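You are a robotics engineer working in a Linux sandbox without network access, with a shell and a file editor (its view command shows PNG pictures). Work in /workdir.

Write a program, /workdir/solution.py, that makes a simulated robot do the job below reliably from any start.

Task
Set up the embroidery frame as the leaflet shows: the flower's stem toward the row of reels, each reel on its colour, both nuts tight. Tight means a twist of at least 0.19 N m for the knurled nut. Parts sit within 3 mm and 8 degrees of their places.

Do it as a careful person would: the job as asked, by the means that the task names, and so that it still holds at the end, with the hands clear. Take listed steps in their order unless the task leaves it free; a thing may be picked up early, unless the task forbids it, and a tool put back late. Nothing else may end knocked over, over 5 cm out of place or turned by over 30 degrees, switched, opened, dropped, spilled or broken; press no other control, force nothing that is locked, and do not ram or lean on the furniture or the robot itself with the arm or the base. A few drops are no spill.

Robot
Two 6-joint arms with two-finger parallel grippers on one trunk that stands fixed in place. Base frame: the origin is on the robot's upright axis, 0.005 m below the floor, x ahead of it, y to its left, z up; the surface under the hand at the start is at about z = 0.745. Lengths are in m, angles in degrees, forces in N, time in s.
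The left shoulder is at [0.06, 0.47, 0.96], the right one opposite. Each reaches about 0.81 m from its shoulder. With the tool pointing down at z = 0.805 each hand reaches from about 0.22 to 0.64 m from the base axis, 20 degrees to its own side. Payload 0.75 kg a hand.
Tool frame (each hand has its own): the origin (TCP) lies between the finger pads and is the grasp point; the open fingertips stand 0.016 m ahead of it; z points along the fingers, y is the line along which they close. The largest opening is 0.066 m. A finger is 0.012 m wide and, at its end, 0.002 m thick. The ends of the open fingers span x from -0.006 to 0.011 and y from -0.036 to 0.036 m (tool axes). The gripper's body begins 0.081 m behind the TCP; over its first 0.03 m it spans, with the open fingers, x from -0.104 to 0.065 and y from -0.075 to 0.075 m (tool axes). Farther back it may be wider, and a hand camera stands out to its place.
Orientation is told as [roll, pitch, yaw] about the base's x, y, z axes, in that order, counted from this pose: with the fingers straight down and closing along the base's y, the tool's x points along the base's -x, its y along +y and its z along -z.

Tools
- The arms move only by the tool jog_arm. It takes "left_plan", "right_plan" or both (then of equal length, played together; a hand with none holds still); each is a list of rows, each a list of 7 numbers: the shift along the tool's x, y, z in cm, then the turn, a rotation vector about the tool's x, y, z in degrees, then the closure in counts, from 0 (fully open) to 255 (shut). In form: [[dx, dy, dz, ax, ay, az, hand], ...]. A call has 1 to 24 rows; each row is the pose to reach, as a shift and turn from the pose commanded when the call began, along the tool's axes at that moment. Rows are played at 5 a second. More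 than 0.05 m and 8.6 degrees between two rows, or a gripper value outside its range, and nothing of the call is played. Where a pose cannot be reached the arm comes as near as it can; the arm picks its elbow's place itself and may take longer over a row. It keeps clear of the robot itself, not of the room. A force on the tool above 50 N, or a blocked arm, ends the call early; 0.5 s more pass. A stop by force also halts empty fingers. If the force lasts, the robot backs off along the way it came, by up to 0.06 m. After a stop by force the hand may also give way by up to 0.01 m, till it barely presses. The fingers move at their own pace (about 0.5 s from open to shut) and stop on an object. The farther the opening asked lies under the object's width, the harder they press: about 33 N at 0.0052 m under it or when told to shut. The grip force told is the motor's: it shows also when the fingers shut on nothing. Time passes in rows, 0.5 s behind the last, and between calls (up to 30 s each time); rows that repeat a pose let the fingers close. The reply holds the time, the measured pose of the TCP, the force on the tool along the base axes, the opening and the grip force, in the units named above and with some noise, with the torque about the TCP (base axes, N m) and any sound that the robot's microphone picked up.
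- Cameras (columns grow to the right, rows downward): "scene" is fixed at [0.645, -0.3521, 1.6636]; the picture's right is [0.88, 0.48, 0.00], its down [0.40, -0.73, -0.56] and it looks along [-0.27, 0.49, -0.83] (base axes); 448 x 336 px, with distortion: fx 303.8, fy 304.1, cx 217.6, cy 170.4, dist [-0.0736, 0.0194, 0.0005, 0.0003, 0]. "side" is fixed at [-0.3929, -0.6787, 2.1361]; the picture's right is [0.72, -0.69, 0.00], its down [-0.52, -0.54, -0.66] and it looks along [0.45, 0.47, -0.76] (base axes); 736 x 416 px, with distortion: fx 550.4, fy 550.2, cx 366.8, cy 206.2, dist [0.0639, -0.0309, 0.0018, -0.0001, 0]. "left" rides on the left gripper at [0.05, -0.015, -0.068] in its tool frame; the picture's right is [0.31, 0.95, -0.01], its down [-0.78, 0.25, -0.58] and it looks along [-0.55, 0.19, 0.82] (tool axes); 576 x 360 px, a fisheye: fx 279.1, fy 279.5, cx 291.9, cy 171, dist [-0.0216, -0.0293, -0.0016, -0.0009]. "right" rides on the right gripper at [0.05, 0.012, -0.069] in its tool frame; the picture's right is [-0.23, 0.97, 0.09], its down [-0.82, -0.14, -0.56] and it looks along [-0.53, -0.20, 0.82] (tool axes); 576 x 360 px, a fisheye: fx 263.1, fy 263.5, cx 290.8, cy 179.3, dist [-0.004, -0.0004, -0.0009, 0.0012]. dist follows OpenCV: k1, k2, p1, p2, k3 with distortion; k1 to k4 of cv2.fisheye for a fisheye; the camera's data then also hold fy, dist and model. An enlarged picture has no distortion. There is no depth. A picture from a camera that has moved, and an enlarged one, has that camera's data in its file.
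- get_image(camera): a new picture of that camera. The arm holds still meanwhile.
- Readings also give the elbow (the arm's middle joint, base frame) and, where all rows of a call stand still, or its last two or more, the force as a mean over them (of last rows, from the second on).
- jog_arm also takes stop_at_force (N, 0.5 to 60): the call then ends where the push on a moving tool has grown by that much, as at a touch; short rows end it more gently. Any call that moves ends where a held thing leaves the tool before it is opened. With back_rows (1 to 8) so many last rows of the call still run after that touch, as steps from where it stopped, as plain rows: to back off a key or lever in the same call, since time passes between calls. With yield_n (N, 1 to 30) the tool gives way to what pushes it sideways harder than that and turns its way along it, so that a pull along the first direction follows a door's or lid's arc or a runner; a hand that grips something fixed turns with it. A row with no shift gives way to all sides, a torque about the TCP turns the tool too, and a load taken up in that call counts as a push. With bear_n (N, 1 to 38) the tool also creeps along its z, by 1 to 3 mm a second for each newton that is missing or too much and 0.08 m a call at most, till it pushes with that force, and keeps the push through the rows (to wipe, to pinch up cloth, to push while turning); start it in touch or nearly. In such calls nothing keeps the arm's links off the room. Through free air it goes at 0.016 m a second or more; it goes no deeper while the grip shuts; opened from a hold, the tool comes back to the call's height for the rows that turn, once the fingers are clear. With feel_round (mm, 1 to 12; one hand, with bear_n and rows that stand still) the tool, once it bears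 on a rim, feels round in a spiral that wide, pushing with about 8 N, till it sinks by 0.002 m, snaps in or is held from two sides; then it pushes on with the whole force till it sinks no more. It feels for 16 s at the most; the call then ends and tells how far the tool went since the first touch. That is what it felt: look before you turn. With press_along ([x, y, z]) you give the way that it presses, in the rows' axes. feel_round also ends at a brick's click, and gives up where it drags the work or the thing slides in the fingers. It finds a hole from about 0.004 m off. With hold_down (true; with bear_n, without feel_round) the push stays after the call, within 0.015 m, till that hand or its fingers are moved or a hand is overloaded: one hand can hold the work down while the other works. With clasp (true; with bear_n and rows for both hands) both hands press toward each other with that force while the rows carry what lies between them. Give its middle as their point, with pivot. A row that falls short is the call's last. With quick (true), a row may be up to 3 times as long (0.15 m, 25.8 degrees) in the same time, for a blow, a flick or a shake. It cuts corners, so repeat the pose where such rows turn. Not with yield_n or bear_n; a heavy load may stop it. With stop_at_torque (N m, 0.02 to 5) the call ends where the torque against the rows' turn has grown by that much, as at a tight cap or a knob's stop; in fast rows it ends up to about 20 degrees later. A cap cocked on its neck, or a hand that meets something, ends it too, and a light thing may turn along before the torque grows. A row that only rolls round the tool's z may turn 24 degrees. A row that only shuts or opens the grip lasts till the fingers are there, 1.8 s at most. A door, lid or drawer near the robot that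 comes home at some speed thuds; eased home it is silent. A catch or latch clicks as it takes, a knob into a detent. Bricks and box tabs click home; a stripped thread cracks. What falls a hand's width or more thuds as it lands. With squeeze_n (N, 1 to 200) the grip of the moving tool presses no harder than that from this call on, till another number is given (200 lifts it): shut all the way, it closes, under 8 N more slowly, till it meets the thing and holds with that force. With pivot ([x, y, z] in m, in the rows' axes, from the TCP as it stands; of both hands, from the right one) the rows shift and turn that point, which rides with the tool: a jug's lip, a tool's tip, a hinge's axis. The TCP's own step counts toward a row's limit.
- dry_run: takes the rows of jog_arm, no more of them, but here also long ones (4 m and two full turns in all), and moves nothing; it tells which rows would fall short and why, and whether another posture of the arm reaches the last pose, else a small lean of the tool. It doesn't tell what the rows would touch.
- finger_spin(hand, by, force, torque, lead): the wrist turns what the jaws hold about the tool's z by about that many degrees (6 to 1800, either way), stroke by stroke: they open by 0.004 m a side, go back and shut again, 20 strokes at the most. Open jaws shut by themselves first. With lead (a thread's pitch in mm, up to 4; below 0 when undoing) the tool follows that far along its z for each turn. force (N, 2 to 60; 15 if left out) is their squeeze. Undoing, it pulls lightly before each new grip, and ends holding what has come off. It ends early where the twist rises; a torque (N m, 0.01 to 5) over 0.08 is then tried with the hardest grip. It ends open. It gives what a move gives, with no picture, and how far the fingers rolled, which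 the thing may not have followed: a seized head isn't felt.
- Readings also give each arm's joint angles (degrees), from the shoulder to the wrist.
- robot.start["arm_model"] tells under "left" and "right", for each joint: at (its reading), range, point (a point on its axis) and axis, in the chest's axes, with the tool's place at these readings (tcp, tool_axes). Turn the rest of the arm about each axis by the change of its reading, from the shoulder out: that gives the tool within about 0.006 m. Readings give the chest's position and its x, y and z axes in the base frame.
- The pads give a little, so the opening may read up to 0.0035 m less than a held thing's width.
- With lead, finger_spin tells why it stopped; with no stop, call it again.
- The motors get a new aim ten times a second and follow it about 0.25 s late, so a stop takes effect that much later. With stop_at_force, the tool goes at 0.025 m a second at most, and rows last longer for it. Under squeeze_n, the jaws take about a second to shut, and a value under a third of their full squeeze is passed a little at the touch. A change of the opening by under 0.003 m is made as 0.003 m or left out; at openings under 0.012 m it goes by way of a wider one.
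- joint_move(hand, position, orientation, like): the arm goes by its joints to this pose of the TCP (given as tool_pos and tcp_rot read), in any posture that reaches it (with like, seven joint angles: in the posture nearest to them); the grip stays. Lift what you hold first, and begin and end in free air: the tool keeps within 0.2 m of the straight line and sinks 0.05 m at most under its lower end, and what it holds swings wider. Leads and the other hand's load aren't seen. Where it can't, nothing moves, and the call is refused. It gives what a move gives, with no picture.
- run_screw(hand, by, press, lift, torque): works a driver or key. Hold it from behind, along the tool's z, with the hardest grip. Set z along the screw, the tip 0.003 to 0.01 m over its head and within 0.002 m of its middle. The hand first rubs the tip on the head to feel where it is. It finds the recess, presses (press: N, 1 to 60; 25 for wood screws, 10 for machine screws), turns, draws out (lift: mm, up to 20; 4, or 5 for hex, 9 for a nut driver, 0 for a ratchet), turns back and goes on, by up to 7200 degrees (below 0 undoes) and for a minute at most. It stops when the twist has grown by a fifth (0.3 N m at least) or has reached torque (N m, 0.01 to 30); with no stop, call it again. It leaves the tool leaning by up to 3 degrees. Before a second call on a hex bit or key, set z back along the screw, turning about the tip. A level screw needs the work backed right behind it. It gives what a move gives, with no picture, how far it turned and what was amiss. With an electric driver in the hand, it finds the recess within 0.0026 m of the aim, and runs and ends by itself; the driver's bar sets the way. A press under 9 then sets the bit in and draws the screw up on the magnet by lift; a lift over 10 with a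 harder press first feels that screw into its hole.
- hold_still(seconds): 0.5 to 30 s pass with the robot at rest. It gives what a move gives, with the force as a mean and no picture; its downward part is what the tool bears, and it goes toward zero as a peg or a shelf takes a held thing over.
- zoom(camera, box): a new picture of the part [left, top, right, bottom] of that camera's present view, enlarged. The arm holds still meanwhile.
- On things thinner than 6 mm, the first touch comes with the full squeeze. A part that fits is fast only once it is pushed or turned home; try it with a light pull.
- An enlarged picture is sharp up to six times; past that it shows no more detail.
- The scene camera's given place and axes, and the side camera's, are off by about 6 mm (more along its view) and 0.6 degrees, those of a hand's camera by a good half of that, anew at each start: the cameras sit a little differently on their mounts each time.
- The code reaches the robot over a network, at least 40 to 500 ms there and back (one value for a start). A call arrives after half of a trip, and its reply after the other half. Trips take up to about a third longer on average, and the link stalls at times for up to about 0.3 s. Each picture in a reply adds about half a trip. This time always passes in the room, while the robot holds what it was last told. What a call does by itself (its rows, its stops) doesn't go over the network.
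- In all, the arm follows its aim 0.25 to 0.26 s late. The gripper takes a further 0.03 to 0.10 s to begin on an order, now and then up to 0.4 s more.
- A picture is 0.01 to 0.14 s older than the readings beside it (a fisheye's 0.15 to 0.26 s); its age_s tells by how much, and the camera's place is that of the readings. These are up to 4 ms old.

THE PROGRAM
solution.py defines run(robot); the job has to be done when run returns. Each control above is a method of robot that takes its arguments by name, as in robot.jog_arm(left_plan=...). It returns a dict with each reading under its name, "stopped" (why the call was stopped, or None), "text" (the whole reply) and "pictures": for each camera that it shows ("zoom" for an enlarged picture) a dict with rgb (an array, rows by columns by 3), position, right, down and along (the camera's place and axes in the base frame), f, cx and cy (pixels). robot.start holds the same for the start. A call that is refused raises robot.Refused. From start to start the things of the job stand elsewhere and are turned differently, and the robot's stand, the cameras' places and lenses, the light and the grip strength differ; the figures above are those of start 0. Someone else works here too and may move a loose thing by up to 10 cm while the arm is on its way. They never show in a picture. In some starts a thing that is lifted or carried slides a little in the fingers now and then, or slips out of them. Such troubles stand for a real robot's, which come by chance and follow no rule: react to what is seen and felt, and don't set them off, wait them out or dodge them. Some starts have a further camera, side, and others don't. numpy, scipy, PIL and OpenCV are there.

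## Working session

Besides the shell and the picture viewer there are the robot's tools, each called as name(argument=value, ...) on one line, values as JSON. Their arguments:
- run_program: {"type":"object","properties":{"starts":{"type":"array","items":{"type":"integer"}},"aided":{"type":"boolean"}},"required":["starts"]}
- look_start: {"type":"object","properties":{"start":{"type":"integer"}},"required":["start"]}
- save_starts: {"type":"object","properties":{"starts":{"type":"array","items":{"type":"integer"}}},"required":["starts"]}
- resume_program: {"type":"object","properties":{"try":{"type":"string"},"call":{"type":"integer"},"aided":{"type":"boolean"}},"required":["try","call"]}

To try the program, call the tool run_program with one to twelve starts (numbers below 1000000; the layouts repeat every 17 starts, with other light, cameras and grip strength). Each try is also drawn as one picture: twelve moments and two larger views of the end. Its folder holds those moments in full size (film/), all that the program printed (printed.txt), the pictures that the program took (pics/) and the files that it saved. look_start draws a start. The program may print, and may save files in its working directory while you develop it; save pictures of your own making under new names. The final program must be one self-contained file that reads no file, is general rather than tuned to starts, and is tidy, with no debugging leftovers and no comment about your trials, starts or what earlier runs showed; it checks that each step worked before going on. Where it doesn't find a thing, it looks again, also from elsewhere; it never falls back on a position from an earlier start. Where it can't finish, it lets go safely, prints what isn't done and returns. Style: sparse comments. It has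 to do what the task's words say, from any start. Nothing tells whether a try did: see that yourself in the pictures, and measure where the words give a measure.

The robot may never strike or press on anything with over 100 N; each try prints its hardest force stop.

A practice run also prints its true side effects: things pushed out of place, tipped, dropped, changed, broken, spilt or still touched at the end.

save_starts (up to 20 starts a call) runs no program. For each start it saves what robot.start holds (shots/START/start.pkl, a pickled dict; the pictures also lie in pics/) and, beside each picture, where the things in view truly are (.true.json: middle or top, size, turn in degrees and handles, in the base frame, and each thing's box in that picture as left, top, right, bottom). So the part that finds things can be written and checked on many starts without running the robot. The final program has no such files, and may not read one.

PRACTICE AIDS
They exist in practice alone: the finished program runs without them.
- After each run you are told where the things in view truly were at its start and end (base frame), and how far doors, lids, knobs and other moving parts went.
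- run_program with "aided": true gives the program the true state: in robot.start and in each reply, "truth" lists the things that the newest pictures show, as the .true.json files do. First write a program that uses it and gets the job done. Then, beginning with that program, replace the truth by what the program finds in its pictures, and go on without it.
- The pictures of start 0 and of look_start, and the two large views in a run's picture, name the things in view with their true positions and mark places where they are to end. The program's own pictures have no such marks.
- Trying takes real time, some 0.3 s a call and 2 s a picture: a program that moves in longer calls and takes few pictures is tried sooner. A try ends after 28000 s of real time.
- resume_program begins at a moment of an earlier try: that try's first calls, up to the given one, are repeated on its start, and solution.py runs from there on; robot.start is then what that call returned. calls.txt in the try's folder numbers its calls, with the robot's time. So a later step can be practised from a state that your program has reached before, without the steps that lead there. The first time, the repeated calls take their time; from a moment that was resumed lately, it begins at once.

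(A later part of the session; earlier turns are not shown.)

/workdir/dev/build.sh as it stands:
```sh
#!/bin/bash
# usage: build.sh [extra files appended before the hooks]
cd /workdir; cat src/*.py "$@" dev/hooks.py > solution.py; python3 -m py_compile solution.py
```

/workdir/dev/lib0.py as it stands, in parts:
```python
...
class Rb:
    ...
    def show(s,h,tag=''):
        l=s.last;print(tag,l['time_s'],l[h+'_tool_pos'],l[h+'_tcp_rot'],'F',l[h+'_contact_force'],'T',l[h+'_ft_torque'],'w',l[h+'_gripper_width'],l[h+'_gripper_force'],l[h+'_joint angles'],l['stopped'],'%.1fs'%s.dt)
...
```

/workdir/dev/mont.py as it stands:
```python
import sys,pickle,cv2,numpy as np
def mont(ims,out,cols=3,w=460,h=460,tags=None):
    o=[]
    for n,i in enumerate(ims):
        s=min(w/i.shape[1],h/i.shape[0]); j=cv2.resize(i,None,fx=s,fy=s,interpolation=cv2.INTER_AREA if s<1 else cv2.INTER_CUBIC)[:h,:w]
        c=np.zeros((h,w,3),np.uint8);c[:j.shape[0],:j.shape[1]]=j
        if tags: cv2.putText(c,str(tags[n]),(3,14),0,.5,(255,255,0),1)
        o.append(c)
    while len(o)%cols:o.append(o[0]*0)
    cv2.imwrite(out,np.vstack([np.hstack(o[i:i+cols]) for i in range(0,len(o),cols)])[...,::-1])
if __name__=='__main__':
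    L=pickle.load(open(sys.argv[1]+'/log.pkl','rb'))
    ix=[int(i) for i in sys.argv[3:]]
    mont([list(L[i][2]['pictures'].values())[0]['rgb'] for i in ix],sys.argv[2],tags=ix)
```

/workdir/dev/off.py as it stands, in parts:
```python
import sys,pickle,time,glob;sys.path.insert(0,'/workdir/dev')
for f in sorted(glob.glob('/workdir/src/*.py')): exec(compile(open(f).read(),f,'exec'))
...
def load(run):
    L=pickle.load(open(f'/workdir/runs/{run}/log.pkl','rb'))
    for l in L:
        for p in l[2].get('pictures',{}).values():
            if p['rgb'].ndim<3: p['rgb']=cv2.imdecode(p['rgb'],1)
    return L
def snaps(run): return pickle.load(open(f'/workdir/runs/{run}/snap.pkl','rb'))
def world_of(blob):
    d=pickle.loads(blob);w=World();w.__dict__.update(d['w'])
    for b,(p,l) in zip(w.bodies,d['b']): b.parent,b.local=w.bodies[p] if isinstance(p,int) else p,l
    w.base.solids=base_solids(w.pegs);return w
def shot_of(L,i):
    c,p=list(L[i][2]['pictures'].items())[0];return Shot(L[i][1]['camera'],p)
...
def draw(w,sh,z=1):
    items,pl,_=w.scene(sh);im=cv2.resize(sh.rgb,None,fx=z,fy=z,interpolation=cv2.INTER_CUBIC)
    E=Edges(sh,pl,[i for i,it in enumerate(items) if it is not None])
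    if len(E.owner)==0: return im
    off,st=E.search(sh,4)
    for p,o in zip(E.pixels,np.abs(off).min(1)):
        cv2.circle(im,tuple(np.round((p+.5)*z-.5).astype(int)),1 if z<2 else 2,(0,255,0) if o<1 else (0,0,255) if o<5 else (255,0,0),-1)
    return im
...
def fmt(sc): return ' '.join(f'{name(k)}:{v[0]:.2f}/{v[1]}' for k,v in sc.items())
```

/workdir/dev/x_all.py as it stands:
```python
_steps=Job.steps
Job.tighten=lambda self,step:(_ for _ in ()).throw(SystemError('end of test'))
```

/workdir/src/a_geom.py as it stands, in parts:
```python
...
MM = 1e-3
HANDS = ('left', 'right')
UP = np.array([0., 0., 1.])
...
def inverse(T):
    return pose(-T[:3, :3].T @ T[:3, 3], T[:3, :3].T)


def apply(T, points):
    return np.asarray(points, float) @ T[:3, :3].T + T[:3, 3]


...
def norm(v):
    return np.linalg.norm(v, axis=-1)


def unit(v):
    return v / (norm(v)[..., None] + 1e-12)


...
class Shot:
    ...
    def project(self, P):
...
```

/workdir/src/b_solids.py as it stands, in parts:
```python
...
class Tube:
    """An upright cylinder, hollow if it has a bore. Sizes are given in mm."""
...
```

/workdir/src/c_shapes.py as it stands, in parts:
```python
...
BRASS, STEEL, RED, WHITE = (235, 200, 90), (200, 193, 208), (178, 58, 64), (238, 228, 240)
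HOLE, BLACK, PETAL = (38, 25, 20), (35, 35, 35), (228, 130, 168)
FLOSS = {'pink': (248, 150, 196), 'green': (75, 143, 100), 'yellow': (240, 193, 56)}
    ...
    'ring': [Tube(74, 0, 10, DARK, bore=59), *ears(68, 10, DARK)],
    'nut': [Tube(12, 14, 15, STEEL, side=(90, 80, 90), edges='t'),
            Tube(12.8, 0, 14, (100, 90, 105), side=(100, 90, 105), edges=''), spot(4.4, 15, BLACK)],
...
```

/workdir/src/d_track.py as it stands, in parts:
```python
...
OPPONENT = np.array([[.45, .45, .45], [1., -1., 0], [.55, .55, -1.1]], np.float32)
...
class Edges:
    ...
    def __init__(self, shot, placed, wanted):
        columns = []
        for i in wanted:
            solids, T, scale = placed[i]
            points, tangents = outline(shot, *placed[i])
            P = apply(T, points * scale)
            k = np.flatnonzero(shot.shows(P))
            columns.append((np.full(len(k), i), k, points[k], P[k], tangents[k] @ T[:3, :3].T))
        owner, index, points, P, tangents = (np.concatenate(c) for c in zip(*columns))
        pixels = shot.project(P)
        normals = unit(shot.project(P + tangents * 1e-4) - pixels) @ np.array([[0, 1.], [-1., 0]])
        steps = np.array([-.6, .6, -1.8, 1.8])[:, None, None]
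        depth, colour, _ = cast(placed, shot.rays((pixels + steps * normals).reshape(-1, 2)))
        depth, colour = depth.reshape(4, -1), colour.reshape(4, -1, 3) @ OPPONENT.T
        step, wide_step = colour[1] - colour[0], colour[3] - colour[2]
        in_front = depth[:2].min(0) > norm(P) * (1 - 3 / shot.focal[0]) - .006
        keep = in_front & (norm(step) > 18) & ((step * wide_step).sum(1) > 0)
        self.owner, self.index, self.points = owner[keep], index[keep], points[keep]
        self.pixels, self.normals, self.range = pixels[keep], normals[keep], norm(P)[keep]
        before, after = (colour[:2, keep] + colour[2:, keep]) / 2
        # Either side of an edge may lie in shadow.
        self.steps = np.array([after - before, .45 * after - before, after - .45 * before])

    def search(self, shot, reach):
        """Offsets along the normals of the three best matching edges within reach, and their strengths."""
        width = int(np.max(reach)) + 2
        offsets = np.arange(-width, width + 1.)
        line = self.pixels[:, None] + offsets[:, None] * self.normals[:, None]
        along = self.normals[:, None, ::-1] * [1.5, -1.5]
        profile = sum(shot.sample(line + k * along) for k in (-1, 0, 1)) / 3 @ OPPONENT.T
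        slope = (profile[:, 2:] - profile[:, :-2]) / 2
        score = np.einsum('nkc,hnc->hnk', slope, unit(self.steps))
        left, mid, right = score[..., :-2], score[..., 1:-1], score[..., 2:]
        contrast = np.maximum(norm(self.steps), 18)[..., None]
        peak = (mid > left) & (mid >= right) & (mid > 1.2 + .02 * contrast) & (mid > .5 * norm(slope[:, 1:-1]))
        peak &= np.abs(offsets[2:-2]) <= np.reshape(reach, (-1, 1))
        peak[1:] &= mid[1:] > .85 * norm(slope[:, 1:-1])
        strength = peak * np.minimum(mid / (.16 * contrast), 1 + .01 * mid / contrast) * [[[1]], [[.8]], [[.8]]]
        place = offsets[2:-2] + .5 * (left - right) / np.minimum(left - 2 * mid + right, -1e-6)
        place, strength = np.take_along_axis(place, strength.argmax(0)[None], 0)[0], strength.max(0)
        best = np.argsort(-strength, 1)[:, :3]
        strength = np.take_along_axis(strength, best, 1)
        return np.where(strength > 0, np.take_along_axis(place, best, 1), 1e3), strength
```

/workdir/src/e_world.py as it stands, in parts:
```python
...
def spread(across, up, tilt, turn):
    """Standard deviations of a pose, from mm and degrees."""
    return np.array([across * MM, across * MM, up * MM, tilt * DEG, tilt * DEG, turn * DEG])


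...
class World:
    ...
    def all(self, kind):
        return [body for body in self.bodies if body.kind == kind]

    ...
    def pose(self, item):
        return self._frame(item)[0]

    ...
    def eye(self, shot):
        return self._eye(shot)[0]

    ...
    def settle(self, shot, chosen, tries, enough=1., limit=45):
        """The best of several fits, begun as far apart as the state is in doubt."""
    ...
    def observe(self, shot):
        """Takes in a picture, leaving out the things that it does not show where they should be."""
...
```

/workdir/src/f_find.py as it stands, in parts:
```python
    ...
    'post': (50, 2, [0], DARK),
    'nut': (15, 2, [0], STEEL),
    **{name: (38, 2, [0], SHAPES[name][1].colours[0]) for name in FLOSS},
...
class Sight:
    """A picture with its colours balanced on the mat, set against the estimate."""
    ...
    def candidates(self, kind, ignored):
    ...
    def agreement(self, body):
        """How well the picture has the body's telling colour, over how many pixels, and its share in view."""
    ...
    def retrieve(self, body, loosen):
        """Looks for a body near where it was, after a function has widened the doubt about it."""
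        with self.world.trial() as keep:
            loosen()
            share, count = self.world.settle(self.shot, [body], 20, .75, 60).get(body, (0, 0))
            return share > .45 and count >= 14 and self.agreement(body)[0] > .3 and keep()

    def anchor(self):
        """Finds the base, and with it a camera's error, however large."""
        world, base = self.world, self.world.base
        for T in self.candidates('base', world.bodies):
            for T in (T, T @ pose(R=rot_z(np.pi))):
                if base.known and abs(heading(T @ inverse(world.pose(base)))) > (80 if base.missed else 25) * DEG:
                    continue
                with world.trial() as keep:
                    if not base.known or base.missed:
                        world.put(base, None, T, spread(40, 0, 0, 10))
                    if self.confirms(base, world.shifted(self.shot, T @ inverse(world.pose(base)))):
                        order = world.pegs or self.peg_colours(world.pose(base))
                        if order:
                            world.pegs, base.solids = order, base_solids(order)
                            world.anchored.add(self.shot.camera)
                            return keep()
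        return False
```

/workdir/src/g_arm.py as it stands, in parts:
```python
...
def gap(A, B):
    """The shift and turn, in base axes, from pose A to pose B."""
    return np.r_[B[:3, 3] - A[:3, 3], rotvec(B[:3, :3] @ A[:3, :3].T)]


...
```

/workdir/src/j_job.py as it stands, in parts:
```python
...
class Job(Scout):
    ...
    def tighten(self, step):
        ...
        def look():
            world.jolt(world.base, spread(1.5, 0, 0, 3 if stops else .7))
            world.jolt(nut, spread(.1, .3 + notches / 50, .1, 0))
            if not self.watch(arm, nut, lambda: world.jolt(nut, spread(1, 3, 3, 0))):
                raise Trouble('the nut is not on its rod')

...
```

View /workdir/pics/show.png

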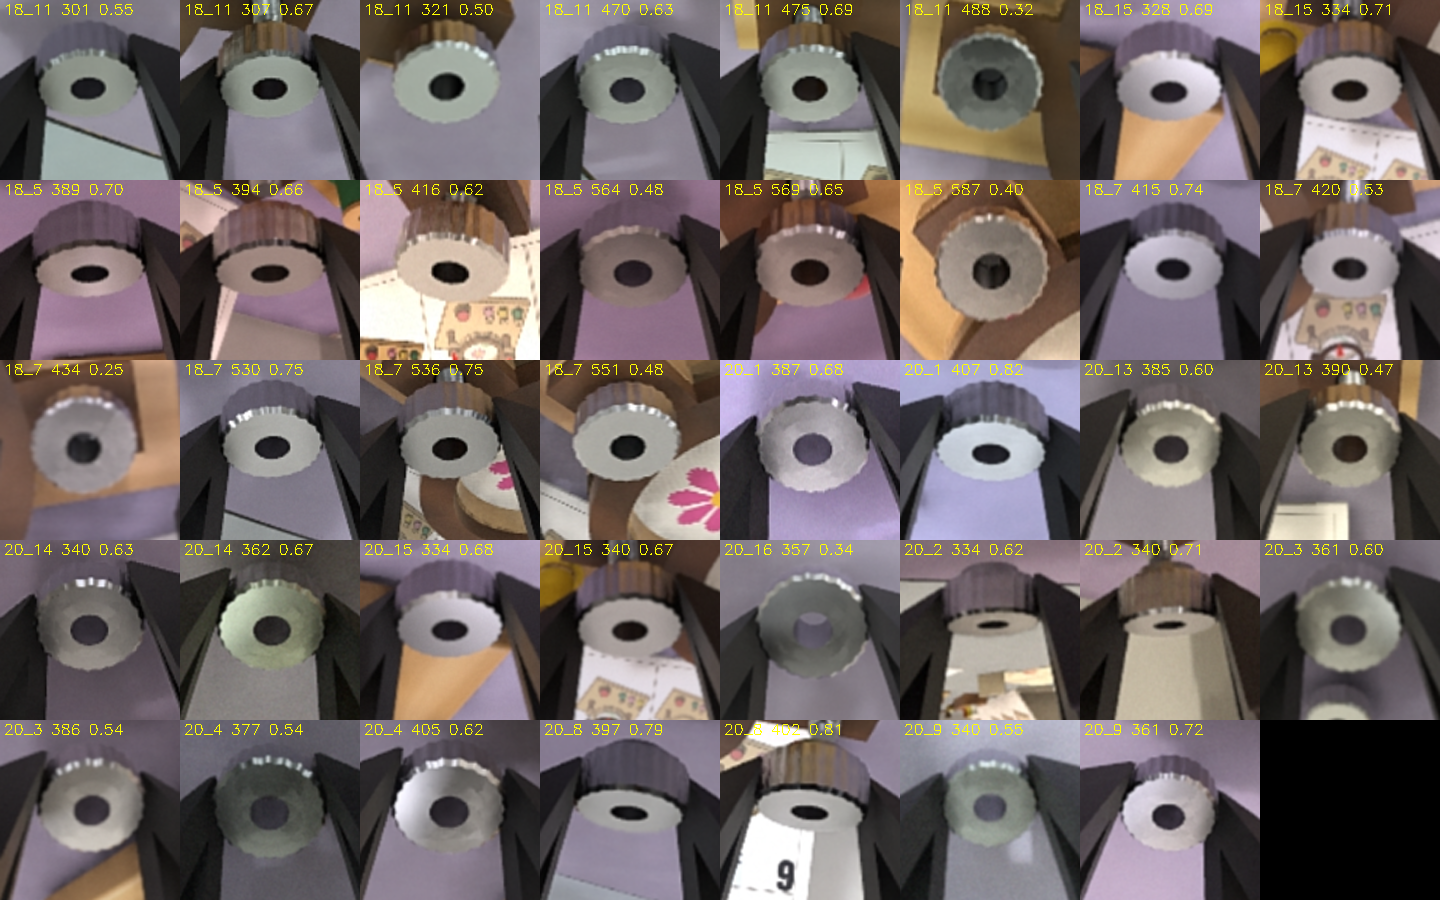

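```bash
cd /workdir && export OMP_NUM_THREADS=1 OPENBLAS_NUM_THREADS=1 && cat dev/ed.py && rm -rf /tmp/src_bak2 && cp -r src /tmp/src_bak2 && cat > dev/nuts2.py <<'EOF'
exec(open('/workdir/dev/off.py').read())
D=pickle.load(open('/tmp/nuts.pkl','rb'))
R=[];ims=[];tags=[]
for run,i,j,held,on,blob,l in D:
    if not (held or on) and i%3: continue
    w=world_of(blob);sh=shot_of({i:l},i);b=w.bodies[j];T0=inverse(w.eye(sh))@w.pose(b)
    s=w.observe(sh).get(b,(0,0));T=inverse(w.eye(sh))@w.pose(b)
    d=apply(T,UP*.015)-apply(T0,UP*.015);v=unit(T[:3,3])
    R.append((held,on,s[0],d@v/MM,norm(d-d@v*v)/MM,abs(T[:3,2]@v)))
    if (run[1:3]+'_'+run[9:],i) in (('20_16',357),('20_16',352),('20_16',375),('18_11',488),('18_7',434),('18_5',587),('18_5',564),('20_4',377),('20_9',340),('18_11',321),('20_13',390),('18_7',551),('18_7',420),('18_5',416),('20_8',402),('20_2',340),('18_11',307),('20_14',340),('20_3',386),('18_11',301)):
        P=apply(T,UP*.015);u=sh.project(P);r=int(.02*sh.focal[0]/norm(P))*4
        ims.append(cv2.getRectSubPix(draw(w,sh,4),(2*r,2*r),tuple(map(float,u*4+1.5))));tags.append(f'{run[1:3]}_{run[9:]} {i} {s[0]:.2f}')
R=np.array(R,float)
for n,k in (('held',R[:,0]>0),('on',R[:,1]>0),('table',R[:,:2].sum(1)==0)):
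    for m,kk in (('steep',R[:,5]>.88),('flat',R[:,5]<=.88)):
        r=R[k&kk];print(n,m,len(r),'share',np.quantile(r[:,2],[0,.05,.25,.5]),'along',r[:,3].mean().round(2),r[:,3].std().round(2),'across',r[:,4].mean().round(2))
mont(ims,'/workdir/pics/show.png',5,300,300,tags)
EOF
python3 dev/nuts2.py
python3 - <<'EOF'
import sys;sys.path.insert(0,'/workdir/dev')
import re
def sub(f,a,b):
    s=open(f).read();assert s.count(a)==1,(a,s.count(a));open(f,'w').write(s.replace(a,b))
f='/workdir/src/d_track.py'
sub(f,"""        depth, colour = depth.reshape(4, -1), colour.reshape(4, -1, 3) @ OPPONENT.T
""","""        shiny = (colour == CHROME).all(1).reshape(4, -1)[:2].any(0)
        depth, colour = depth.reshape(4, -1), colour.reshape(4, -1, 3) @ OPPONENT.T
""")
sub(f,"self.owner, self.index, self.points = owner[keep], index[keep], points[keep]","self.owner, self.points, self.shiny = owner[keep], points[keep], shiny[keep]")
sub(f,"columns.append((np.full(len(k), i), k, points[k]","columns.append((np.full(len(k), i), points[k]")
sub(f,"owner, index, points, P, tangents =","owner, points, P, tangents =")
sub(f,"""        score = np.einsum('nkc,hnc->hnk', slope, unit(self.steps))
""","""        # Beside a mirror, any step will do.
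        score = np.array([*np.einsum('nkc,hnc->hnk', slope, unit(self.steps)), norm(slope) * self.shiny[:, None]])
""")
sub(f,"contrast = np.maximum(norm(self.steps), 18)[..., None]","contrast = np.maximum([*norm(self.steps), 45 * self.shiny], 18)[..., None]")
sub(f,"""        strength = peak * np.minimum(mid / (.16 * contrast), 1 + .01 * mid / contrast) * [[[1]], [[.8]], [[.8]]]
""","""        strength = peak * np.minimum(mid / (.16 * contrast), 1 + .01 * mid / contrast)
        strength *= np.reshape([1, .8, .8, .6], (4, 1, 1))
""")
f='/workdir/src/c_shapes.py'
sub(f,"HOLE, BLACK, PETAL = (38, 25, 20), (35, 35, 35), (228, 130, 168)","HOLE, BLACK, PETAL, CHROME = (38, 25, 20), (35, 35, 35), (228, 130, 168), (200, 194, 207)")
sub(f,"Tube(12, 14, 15, STEEL","Tube(12, 14, 15, CHROME")
sub('/workdir/src/f_find.py',"'nut': (15, 2, [0], STEEL)","'nut': (15, 2, [0], CHROME)")
EOF
python3 dev/nuts2.py
```

```text
def sub(f,a,b):
    s=open(f).read();assert s.count(a)==1,(f,a,s.count(a));open(f,'w').write(s.replace(a,b))
held steep 9 share [0.3  0.31 0.43 0.52] along -0.12 0.23 across 0.15
held flat 83 share [0.4  0.48 0.6  0.66] along -0.11 0.28 across 0.2
on steep 34 share [0.25 0.37 0.47 0.56] along 0.49 0.66 across 0.73
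on flat 79 share [0.27 0.47 0.62 0.67] along 0.31 0.49 across 0.74
table steep 18 share [0.54 0.56 0.63 0.66] along -0.2 0.21 across 0.41
table flat 48 share [0.   0.   0.36 0.58] along -0.17 0.66 across 0.33
held steep 7 share [0.61 0.64 0.7  0.72] along 0.08 0.27 across 0.23
held flat 85 share [0.42 0.63 0.7  0.74] along -0.11 0.28 across 0.21
on steep 34 share [0.38 0.54 0.64 0.69] along 0.51 0.64 across 0.73
on flat 79 share [0.45 0.59 0.72 0.75] along 0.32 0.49 across 0.74
table steep 18 share [0.55 0.56 0.63 0.69] along -0.2 0.22 across 0.4
table flat 48 share [0.   0.   0.41 0.59] along -0.17 0.66 across 0.34
```

View /workdir/pics/show.png

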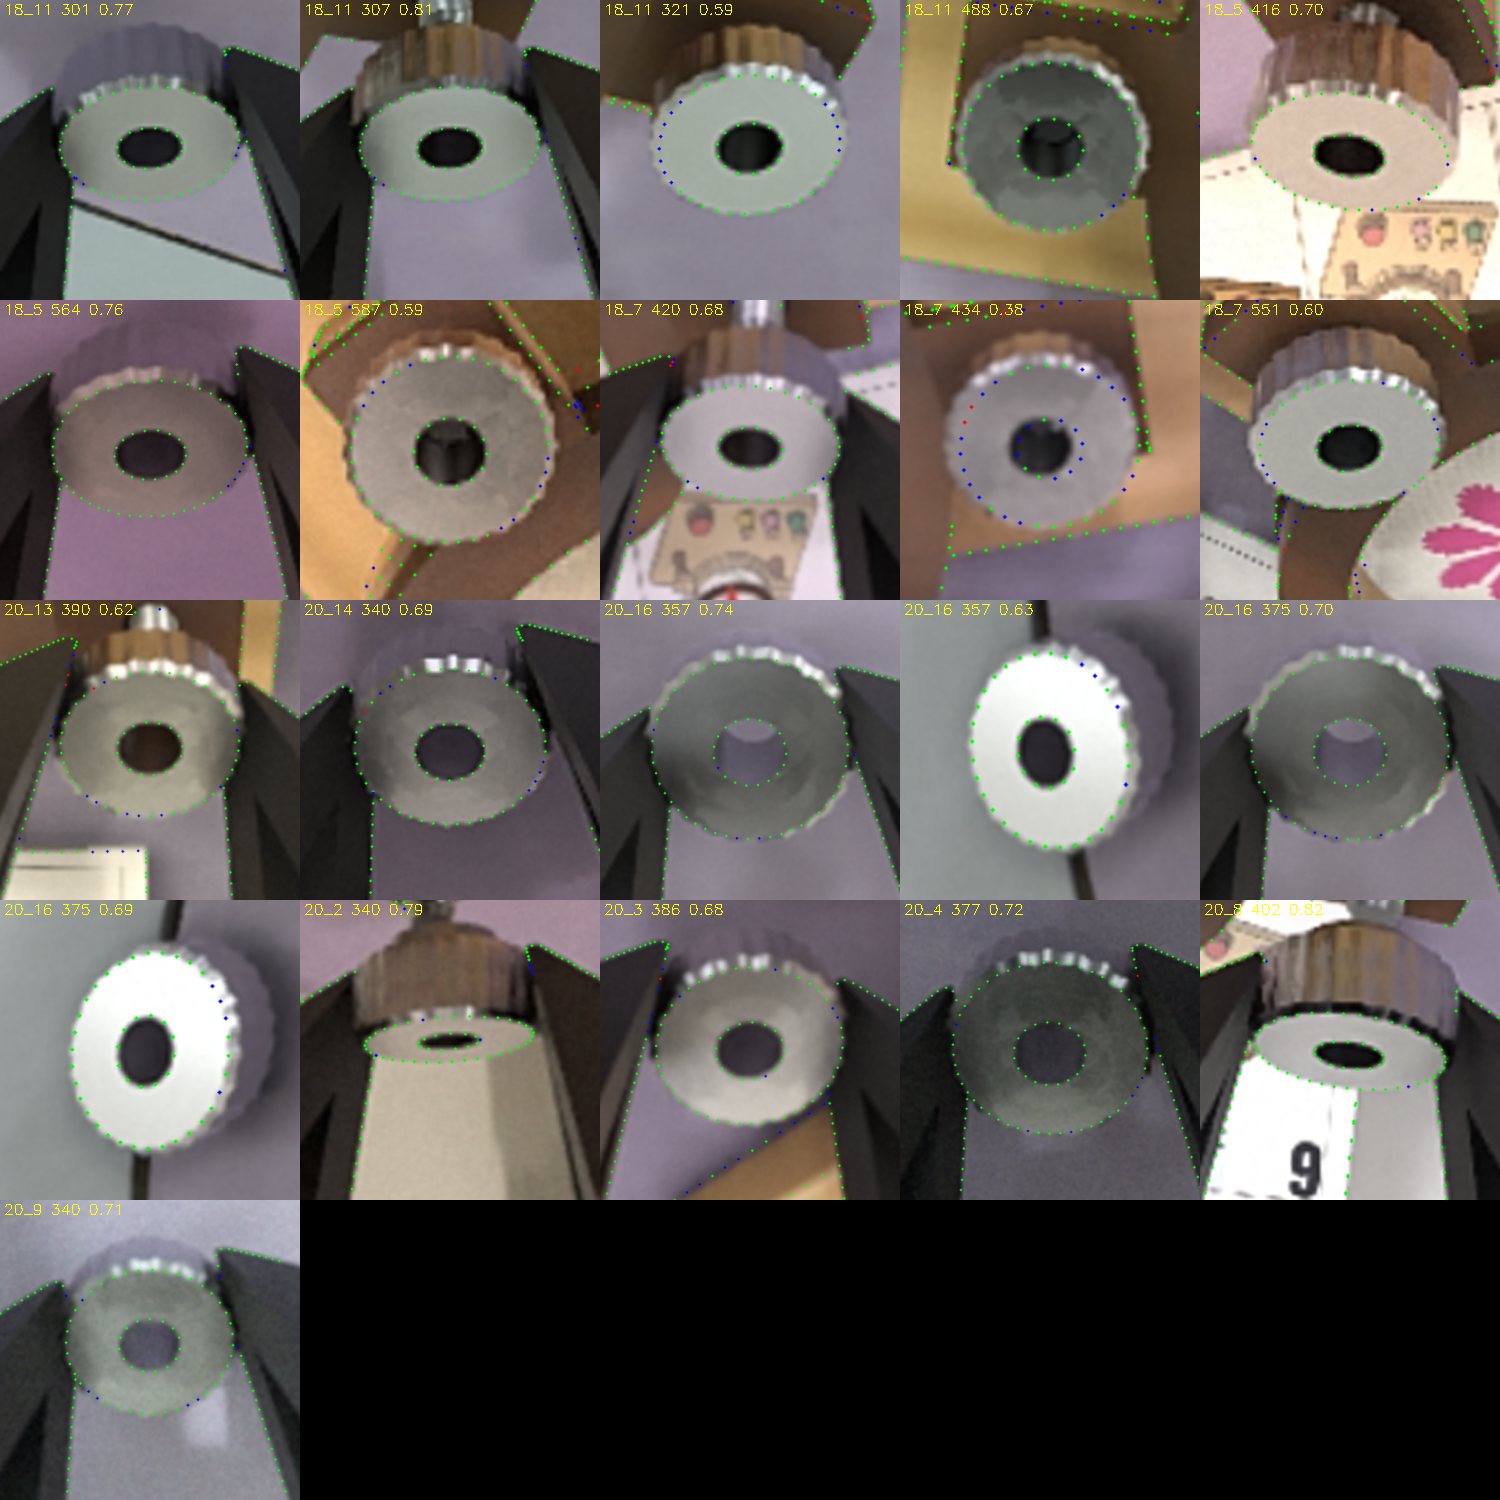

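```bash
cd /workdir && export OMP_NUM_THREADS=1 OPENBLAS_NUM_THREADS=1 && python3 - <<'EOF'
import sys;sys.path.insert(0,'/workdir/dev')
from ed import sub
f='/workdir/src/f_find.py'
sub(f,"return share > .45 and count >= 14 and self.agreement(body)[0] > .3 and keep()","return count >= 14 and share > (.45 if self.agreement(body)[0] > .3 else .6) and keep()")
sub(f,"        for T in self.candidates('base', world.bodies):","        for T in [*self.candidates('base', world.bodies), *([world.pose(base)] if base.known else [])]:")
f='/workdir/src/j_job.py'
sub(f,"spread(.1, .3 + notches / 50, .1, 0)","spread(.25, .3 + notches / 50, .1, 0)")
EOF
cat > /tmp/t_anchor.py <<'EOF'
exec(open('/workdir/dev/off.py').read())
run='020_start16';L=load(run);S=snaps(run)
for (k,i),blob in S.items():
    if k=='pic' and i>=385:
        w=world_of(blob);sh=shot_of(L,i)
        for b,m in zip(w.bodies,pickle.loads(blob)['missed']): b.missed=m
        if sh.camera in HANDS: w.settle(sh,[sh.camera],12,.92)
        T=w.pose(w.base);r=Sight(w,sh).anchor();print(i,sh.camera,r,gap(T,w.pose(w.base))[:3]/MM,r and fmt(w.observe(sh)))
EOF
python3 /tmp/t_anchor.py; for k in TROUBLE RETRIEVE MISSED 'thrust.*True' 'thrust.*False' 'coax.*True' 'coax.*False' TIPPED STOPPED; do echo $k $(cat runs/020_*/dbg.txt | grep -c "$k"); done; grep "RETRIEVE\|MISSED\|STOPPED" runs/020_*/dbg.txt | cut -c1-150
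```

```text
385 side True [ 1.05 -0.39  0.15] base:0.74/231 cradle:0.60/66 ring:0.66/160 hoop:0.53/47 cushion:0.48/20 pink:0.72/17 green:0.64/17 yellow:0.67/20 post:0.76/8 post:0.75/6
386 scene True [-0.12 -0.32  0.47] base:0.65/136 cradle:0.63/53 ring:0.75/132 hoop:0.77/28 cushion:0.37/10 pink:0.91/23 green:0.84/22 yellow:0.91/19 post:0.85/8
388 left True [ 0.05  0.23 -0.1 ] base:0.74/215 cradle:0.63/78 ring:0.73/177 hoop:0.56/38 cushion:0.35/17 pink:0.69/19 green:0.60/17 yellow:0.60/20 post:0.78/7 left:0.96/42
390 left True [ 0.06  0.16 -0.23] base:0.81/228 cradle:0.62/81 ring:0.79/197 hoop:0.51/25 cushion:0.35/21 pink:0.58/23 green:0.47/21 yellow:0.51/23 post:0.85/7 post:0.86/7 left:0.95/41
392 left True [ 0.4  -0.07  0.07] base:0.82/234 cradle:0.62/62 ring:0.74/248 hoop:0.42/48 cushion:0.37/21 pink:0.74/22 green:0.71/17 yellow:0.60/22 post:0.87/8 left:0.94/42
394 left True [ 0.16  0.49 -0.51] base:0.68/227 cradle:0.58/71 ring:0.74/174 hoop:0.51/23 cushion:0.36/13 pink:0.71/25 green:0.59/21 yellow:0.54/22 post:0.83/9 left:0.94/42
396 left True [-0.35  0.19 -0.44] base:0.76/210 cradle:0.67/76 ring:0.73/190 hoop:0.50/25 cushion:0.43/28 pink:0.62/21 green:0.46/17 yellow:0.65/23 post:0.63/6 post:0.73/9 left:0.94/42
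398 left True [ 0.62 -0.1   0.45] base:0.80/227 cradle:0.65/100 ring:0.77/196 hoop:0.48/31 cushion:0.29/13 pink:0.53/22 green:0.45/20 yellow:0.53/21 post:0.85/9 post:0.81/4 left:0.91/41
400 left True [ 0.11  0.38 -0.19] base:0.73/209 cradle:0.58/56 ring:0.74/176 hoop:0.58/20 cushion:0.30/16 pink:0.60/22 green:0.55/18 yellow:0.63/21 post:0.95/7 left:0.90/42
402 left True [ 0.01  0.15 -0.32] base:0.75/91 cradle:0.60/62 ring:0.74/149 hoop:0.58/31 yellow:0.84/5 post:0.77/9 left:0.96/42
404 left False [0. 0. 0.] False
405 scene True [-0.2  -0.32 -0.02] base:0.66/137 cradle:0.65/53 ring:0.74/133 hoop:0.69/29 cushion:0.39/10 pink:0.89/23 green:0.81/22 yellow:0.88/19 post:0.87/8
409 right True [-0.29 -0.24 -0.29] base:0.79/203 cradle:0.58/71 ring:0.74/196 hoop:0.60/27 cushion:0.42/26 pink:0.58/21 green:0.54/21 yellow:0.68/26 post:0.03/1 post:0.91/8 right:0.96/47
411 right True [ 0.21 -0.15 -0.3 ] base:0.83/237 cradle:0.70/87 ring:0.73/229 hoop:0.42/26 cushion:0.36/23 pink:0.61/23 green:0.45/22 yellow:0.67/14 post:0.77/6 post:0.72/10 right:0.97/49
413 right True [ 0.09  0.02 -0.14] base:0.79/204 cradle:0.64/86 ring:0.80/264 hoop:0.24/41 cushion:0.53/34 pink:0.61/28 green:0.60/29 yellow:0.77/31 post:0.86/9 right:0.96/49
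415 right True [ 0.25  0.16 -0.19] base:0.71/212 cradle:0.63/69 ring:0.78/196 hoop:0.46/23 cushion:0.31/18 pink:0.77/22 green:0.57/25 yellow:0.80/26 post:0.89/8 right:0.98/45
417 right True [ 0.45  0.02 -0.26] base:0.75/216 cradle:0.56/84 ring:0.70/213 hoop:0.48/29 cushion:0.47/28 pink:0.71/20 green:0.51/18 yellow:0.82/12 post:0.74/4 post:0.87/7 right:0.99/49
419 right True [ 0.09  0.22 -0.12] base:0.71/219 cradle:0.60/84 ring:0.70/225 hoop:0.34/44 cushion:0.55/30 pink:0.68/25 green:0.46/20 yellow:0.38/4 post:0.96/4 post:0.83/9 right:0.98/49
421 right True [-0.17 -0.22 -0.38] base:0.77/215 cradle:0.49/67 ring:0.80/208 hoop:0.40/32 cushion:0.32/16 pink:0.79/23 green:0.68/25 yellow:0.89/27 post:0.93/8 right:0.90/44
TROUBLE 4
RETRIEVE 7
MISSED 0
thrust.*True 132
thrust.*False 7
coax.*True 7
coax.*False 0
TIPPED 0
STOPPED 1
runs/020_start13/dbg.txt:[32 78s] RETRIEVE yellow True yellow err [ 2.3 -1.5 -0. ] tilt 0.0/0
runs/020_start14/dbg.txt:[229 464s] RETRIEVE cradle True cradle err [0.5 0.  0.3] tilt 3.1/3 yaw -89.5/-90.0
runs/020_start16/dbg.txt:[237 388s] RETRIEVE cradle True cradle err [ 2.  -0.   0.5] tilt 0.0/0 yaw 84.1/-96.0
runs/020_start16/dbg.txt:[357 569s] RETRIEVE nut False nut err [-1.8 -1.   0.7] tilt 0.2/0
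runs/020_start16/dbg.txt:[375 598s] RETRIEVE nut False nut err [-1.8  0.   1.1] tilt 0.3/0
runs/020_start3/dbg.txt:[96 200s] RETRIEVE yellow True yellow err [ 0.7  0.7 -0.4] tilt 0.0/0
runs/020_start8/dbg.txt:[264 475s] STOPPED jog_arm stopped in row 6 (left hand): the held thing left the tool
runs/020_start8/dbg.txt:[361 635s] RETRIEVE ring True ring err [-0.1  0.4  0.3] tilt 1.1/1 yaw 80.7/-99.0
```

```bash
cd /workdir && awk -F'[][ ]' '$2>=250 && $2<=275' runs/020_start8/dbg.txt | cut -c1-220;  grep TROUBLE runs/020_*/dbg.txt; grep "left the tool" runs/*/dbg.txt | cut -c1-150
```

```text
[250 446s]     moved right 3 miss [ 0.  -0.3  0.5  0.   0.   0.1] F [0.4, -0.1, -6.4]
[252 452s]     moved right 24 miss [-0.3 -0.7  1.4  0.  -0.  -0.1] F [9.8, -1.2, 3.5]
[253 454s]   grip right 66.0 -> 65.9 0.1
[255 463s]     moved left 39 miss [-0.1 -1.4  1.  -0.3 -0.1 -0. ] F [4.0, -1.3, 5.3]
[256 465s]   grip left 20.4 -> 20.6 0.1
[257 465s]   see left  crad:0.76/276 ring:0.89/125 left:0.96/40
[258 466s]     moved left 2 miss [-0.4  0.3  0.1  0.1  0.1 -0.2] F [1.3, 0.5, 3.9]
[259 468s]     moved left 4 miss [ 0.3  0.5  0.4  0.1  0.1 -0.1] F [2.5, -0.4, 3.0]
[259 468s]     nudge [-0.3 -0.6 -1.4 -0.1 -0.1  0.2]
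[260 469s]     moved left 1 miss [ 0.1 -0.4  0.7  0.1 -0.   0.1] F [-3.4, 0.5, 3.4]
[261 470s]   grip left 0.0 -> 7.4 33.2
[262 473s]     moved left 6 miss [ 0.8 -0.  -1.3 -0.   0.   0.1] F [-1.2, 0.1, -8.6]
[263 473s]   see left  crad:0.84/241 ring:0.88/150 left:0.87/28 | cradle err [-1.2 -0.6  0.8] tilt 0.1/0 yaw -100.2/-101.0 doubt 0.70
[264 475s] STOPPED jog_arm stopped in row 6 (left hand): the held thing left the tool
[264 475s] TROUBLE the left arm was stopped in row 6 (left hand): the held thing left the tool; the commanded pose is now the measured one
[265 476s]   grip left 12.0 -> 12.0 0.0
[266 478s]     moved left 2 miss [-1.2  0.5 -3.4  0.1  0.4  0.1] F [-1.9, -0.3, -6.7]
[268 482s]     moved left 15 miss [-0.5  0.2  1.  -0.2 -0.1  0.3] F [9.6, -3.9, 2.3]
[269 484s]   grip left 66.0 -> 66.0 0.0
[270 484s]   see left  base:0.81/46 crad:0.08/271 ring:0.89/178 post:0.72/9 left:0.99/41
[270 484s]   found cradle cradle err [-0.5 -0.   0.2] tilt 0.0/0 yaw 76.4/-104.0
[270 484s] === MARK advance cradle
[270 484s] carry cradle left cost 1.5 tilt -9 True [0.495, 0.052, 0.826]
[272 492s]     moved left 15 miss [ 0.3 -1.9 -0.3 -0.1  0.  -0.4] F [4.0, -0.3, 5.1]
[273 493s]   grip left 20.4 -> 20.0 0.1
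[274 493s]   see left  crad:0.78/250 ring:0.99/27 left:0.99/40
[275 495s]     moved left 2 miss [ 0.9  0.1  0.2 -0.2  0.1 -0.1] F [3.3, -1.0, 4.9]
runs/020_start16/dbg.txt:[357 569s] TROUBLE the nut is not in the fingers as it should be
runs/020_start16/dbg.txt:[375 598s] TROUBLE the nut is not in the fingers as it should be
runs/020_start16/dbg.txt:[421 691s] TROUBLE the right camera does not find the base
runs/020_start8/dbg.txt:[264 475s] TROUBLE the left arm was stopped in row 6 (left hand): the held thing left the tool; the commanded pose is now the measured one
runs/013_start10/dbg.txt:[92 851s] STOPPED jog_arm stopped in row 23 (right hand): the held thing left the tool; the commanded pose is now the measure
runs/013_start10/dbg.txt:[92 851s] TEXT jog_arm ['stopped in row 23 (right hand): the held thing left the tool; the commanded pose is now the measured
runs/013_start10/dbg.txt:[92 851s] roll 299.46057908766045 Tz [0.12, -0.15, 0.0] F [-1.6, -0.9, -1.0] lag -0.20 q6 29.3 w 0.0 stopped in row 23 (right
runs/020_start8/dbg.txt:[264 475s] STOPPED jog_arm stopped in row 6 (left hand): the held thing left the tool
runs/020_start8/dbg.txt:[264 475s] TROUBLE the left arm was stopped in row 6 (left hand): the held thing left the tool; the commanded pose is now the 
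```

```bash
cd /workdir && export OMP_NUM_THREADS=1 OPENBLAS_NUM_THREADS=1 && cat > /tmp/t.py <<'EOF'
exec(open('/workdir/dev/off.py').read())
L=load('020_start8')
for i in (262,264): print(L[i][2]['text'][:700]);print(np.array(L[i][1]['left_plan']))
EOF
python3 /tmp/t.py; cat runs/020_start8/printed.txt; ls runs/020_start8; echo > dev/x_all.py; dev/build.sh dev/x_all.py
```

```text
time_s: 472.6
left_tool_pos: [0.4633, 0.315, 0.8011]
left_tcp_rot: [-1.9, 12.5, 59.1]
left_contact_force: [-1.2, 0.1, -8.6]
left_ft_torque: [-0.1, -0.32, 0.07]
left_gripper_width: 0.0074
left_gripper_force: 32.9
left_joint angles: [15.3, 30.7, 0.0, 99.0, 15.8, 53.0, 64.7]
left_elbow: [0.2571, 0.4158, 1.1879]
right_tool_pos: [0.3277, -0.4687, 1.0897]
right_tcp_rot: [1.0, -16.5, 60.6]
right_contact_force: [0.4, 1.3, -1.3]
right_ft_torque: [-0.15, -0.21, -0.08]
right_gripper_width: 0.0659
right_gripper_force: 0.1
right_joint angles: [-11.6, -20.9, 0.0, 107.2, 15.9, 89.6, -71.9]
right_elbow: [0.0099, -0.4599, 1.2611]
left joints allow a turn about the tool's z of: [240.0, -110.0]
chest position:
[[  0.38  -0.94  -2.31   2.17  -0.7    0.33 255.  ]
 [  0.5   -0.94  -2.8    2.17  -0.66   0.37 255.  ]
 [  0.63  -0.93  -3.29   2.17  -0.62   0.41 255.  ]
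 [  0.75  -0.93  -3.77   2.18  -0.58   0.45 255.  ]
 [  0.87  -0.92  -4.26   2.18  -0.54   0.49 255.  ]
 [  0.99  -0.92  -4.75   2.18  -0.5    0.53 255.  ]
 [  0.99  -0.92  -4.75   2.18  -0.5    0.53 255.  ]]
time_s: 475.1
left_tool_pos: [0.4627, 0.314, 0.8956]
left_tcp_rot: [-2.0, 13.0, 58.2]
left_contact_force: [4.2, -0.9, 1.3]
left_ft_torque: [0.07, 0.27, -0.08]
left_gripper_width: 0.0
left_gripper_force: 25.4
left_joint angles: [15.2, 21.3, 0.0, 94.0, 14.2, 67.2, 67.8]
left_elbow: [0.2191, 0.427, 1.2181]
right_tool_pos: [0.3277, -0.4687, 1.0897]
right_tcp_rot: [1.0, -16.5, 60.6]
right_contact_force: [-1.7, 1.1, -1.8]
right_ft_torque: [-0.12, -0.23, -0.07]
right_gripper_width: 0.0659
right_gripper_force: 0.1
right_joint angles: [-11.6, -20.9, 0.0, 107.2, 15.9, 89.6, -71.9]
right_elbow: [0.0099, -0.4599, 1.2611]
left joints allow a turn about the tool's z of: [240.0, -100.0]
chest position: [0.
[[  0.25  -0.09  -1.77   0.04   0.17  -0.07 255.  ]
 [  0.69  -0.15  -3.61   0.04   0.31   0.1  255.  ]
 [  1.13  -0.2   -5.45   0.04   0.44   0.28 255.  ]
 [  1.56  -0.25  -7.29   0.03   0.57   0.47 255.  ]
 [  1.99  -0.3   -9.13   0.01   0.69   0.68 255.  ]
 [  2.42  -0.35 -10.96  -0.     0.79   0.89 255.  ]
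 [  2.85  -0.4  -12.8   -0.03   0.89   1.11 255.  ]
 [  2.85  -0.4  -12.8   -0.03   0.89   1.11 255.  ]]
le "solution.py", line 1858, in <genexpr>
    Job.tighten=lambda self,step:(_ for _ in ()).throw(SystemError('end of test'))
SystemError: end of test

calls 410, real 642 s, cpu 34 s
calls.txt
dbg.txt
film
film.png
log.pkl
pics
printed.txt
snap.pkl
solution.py
```

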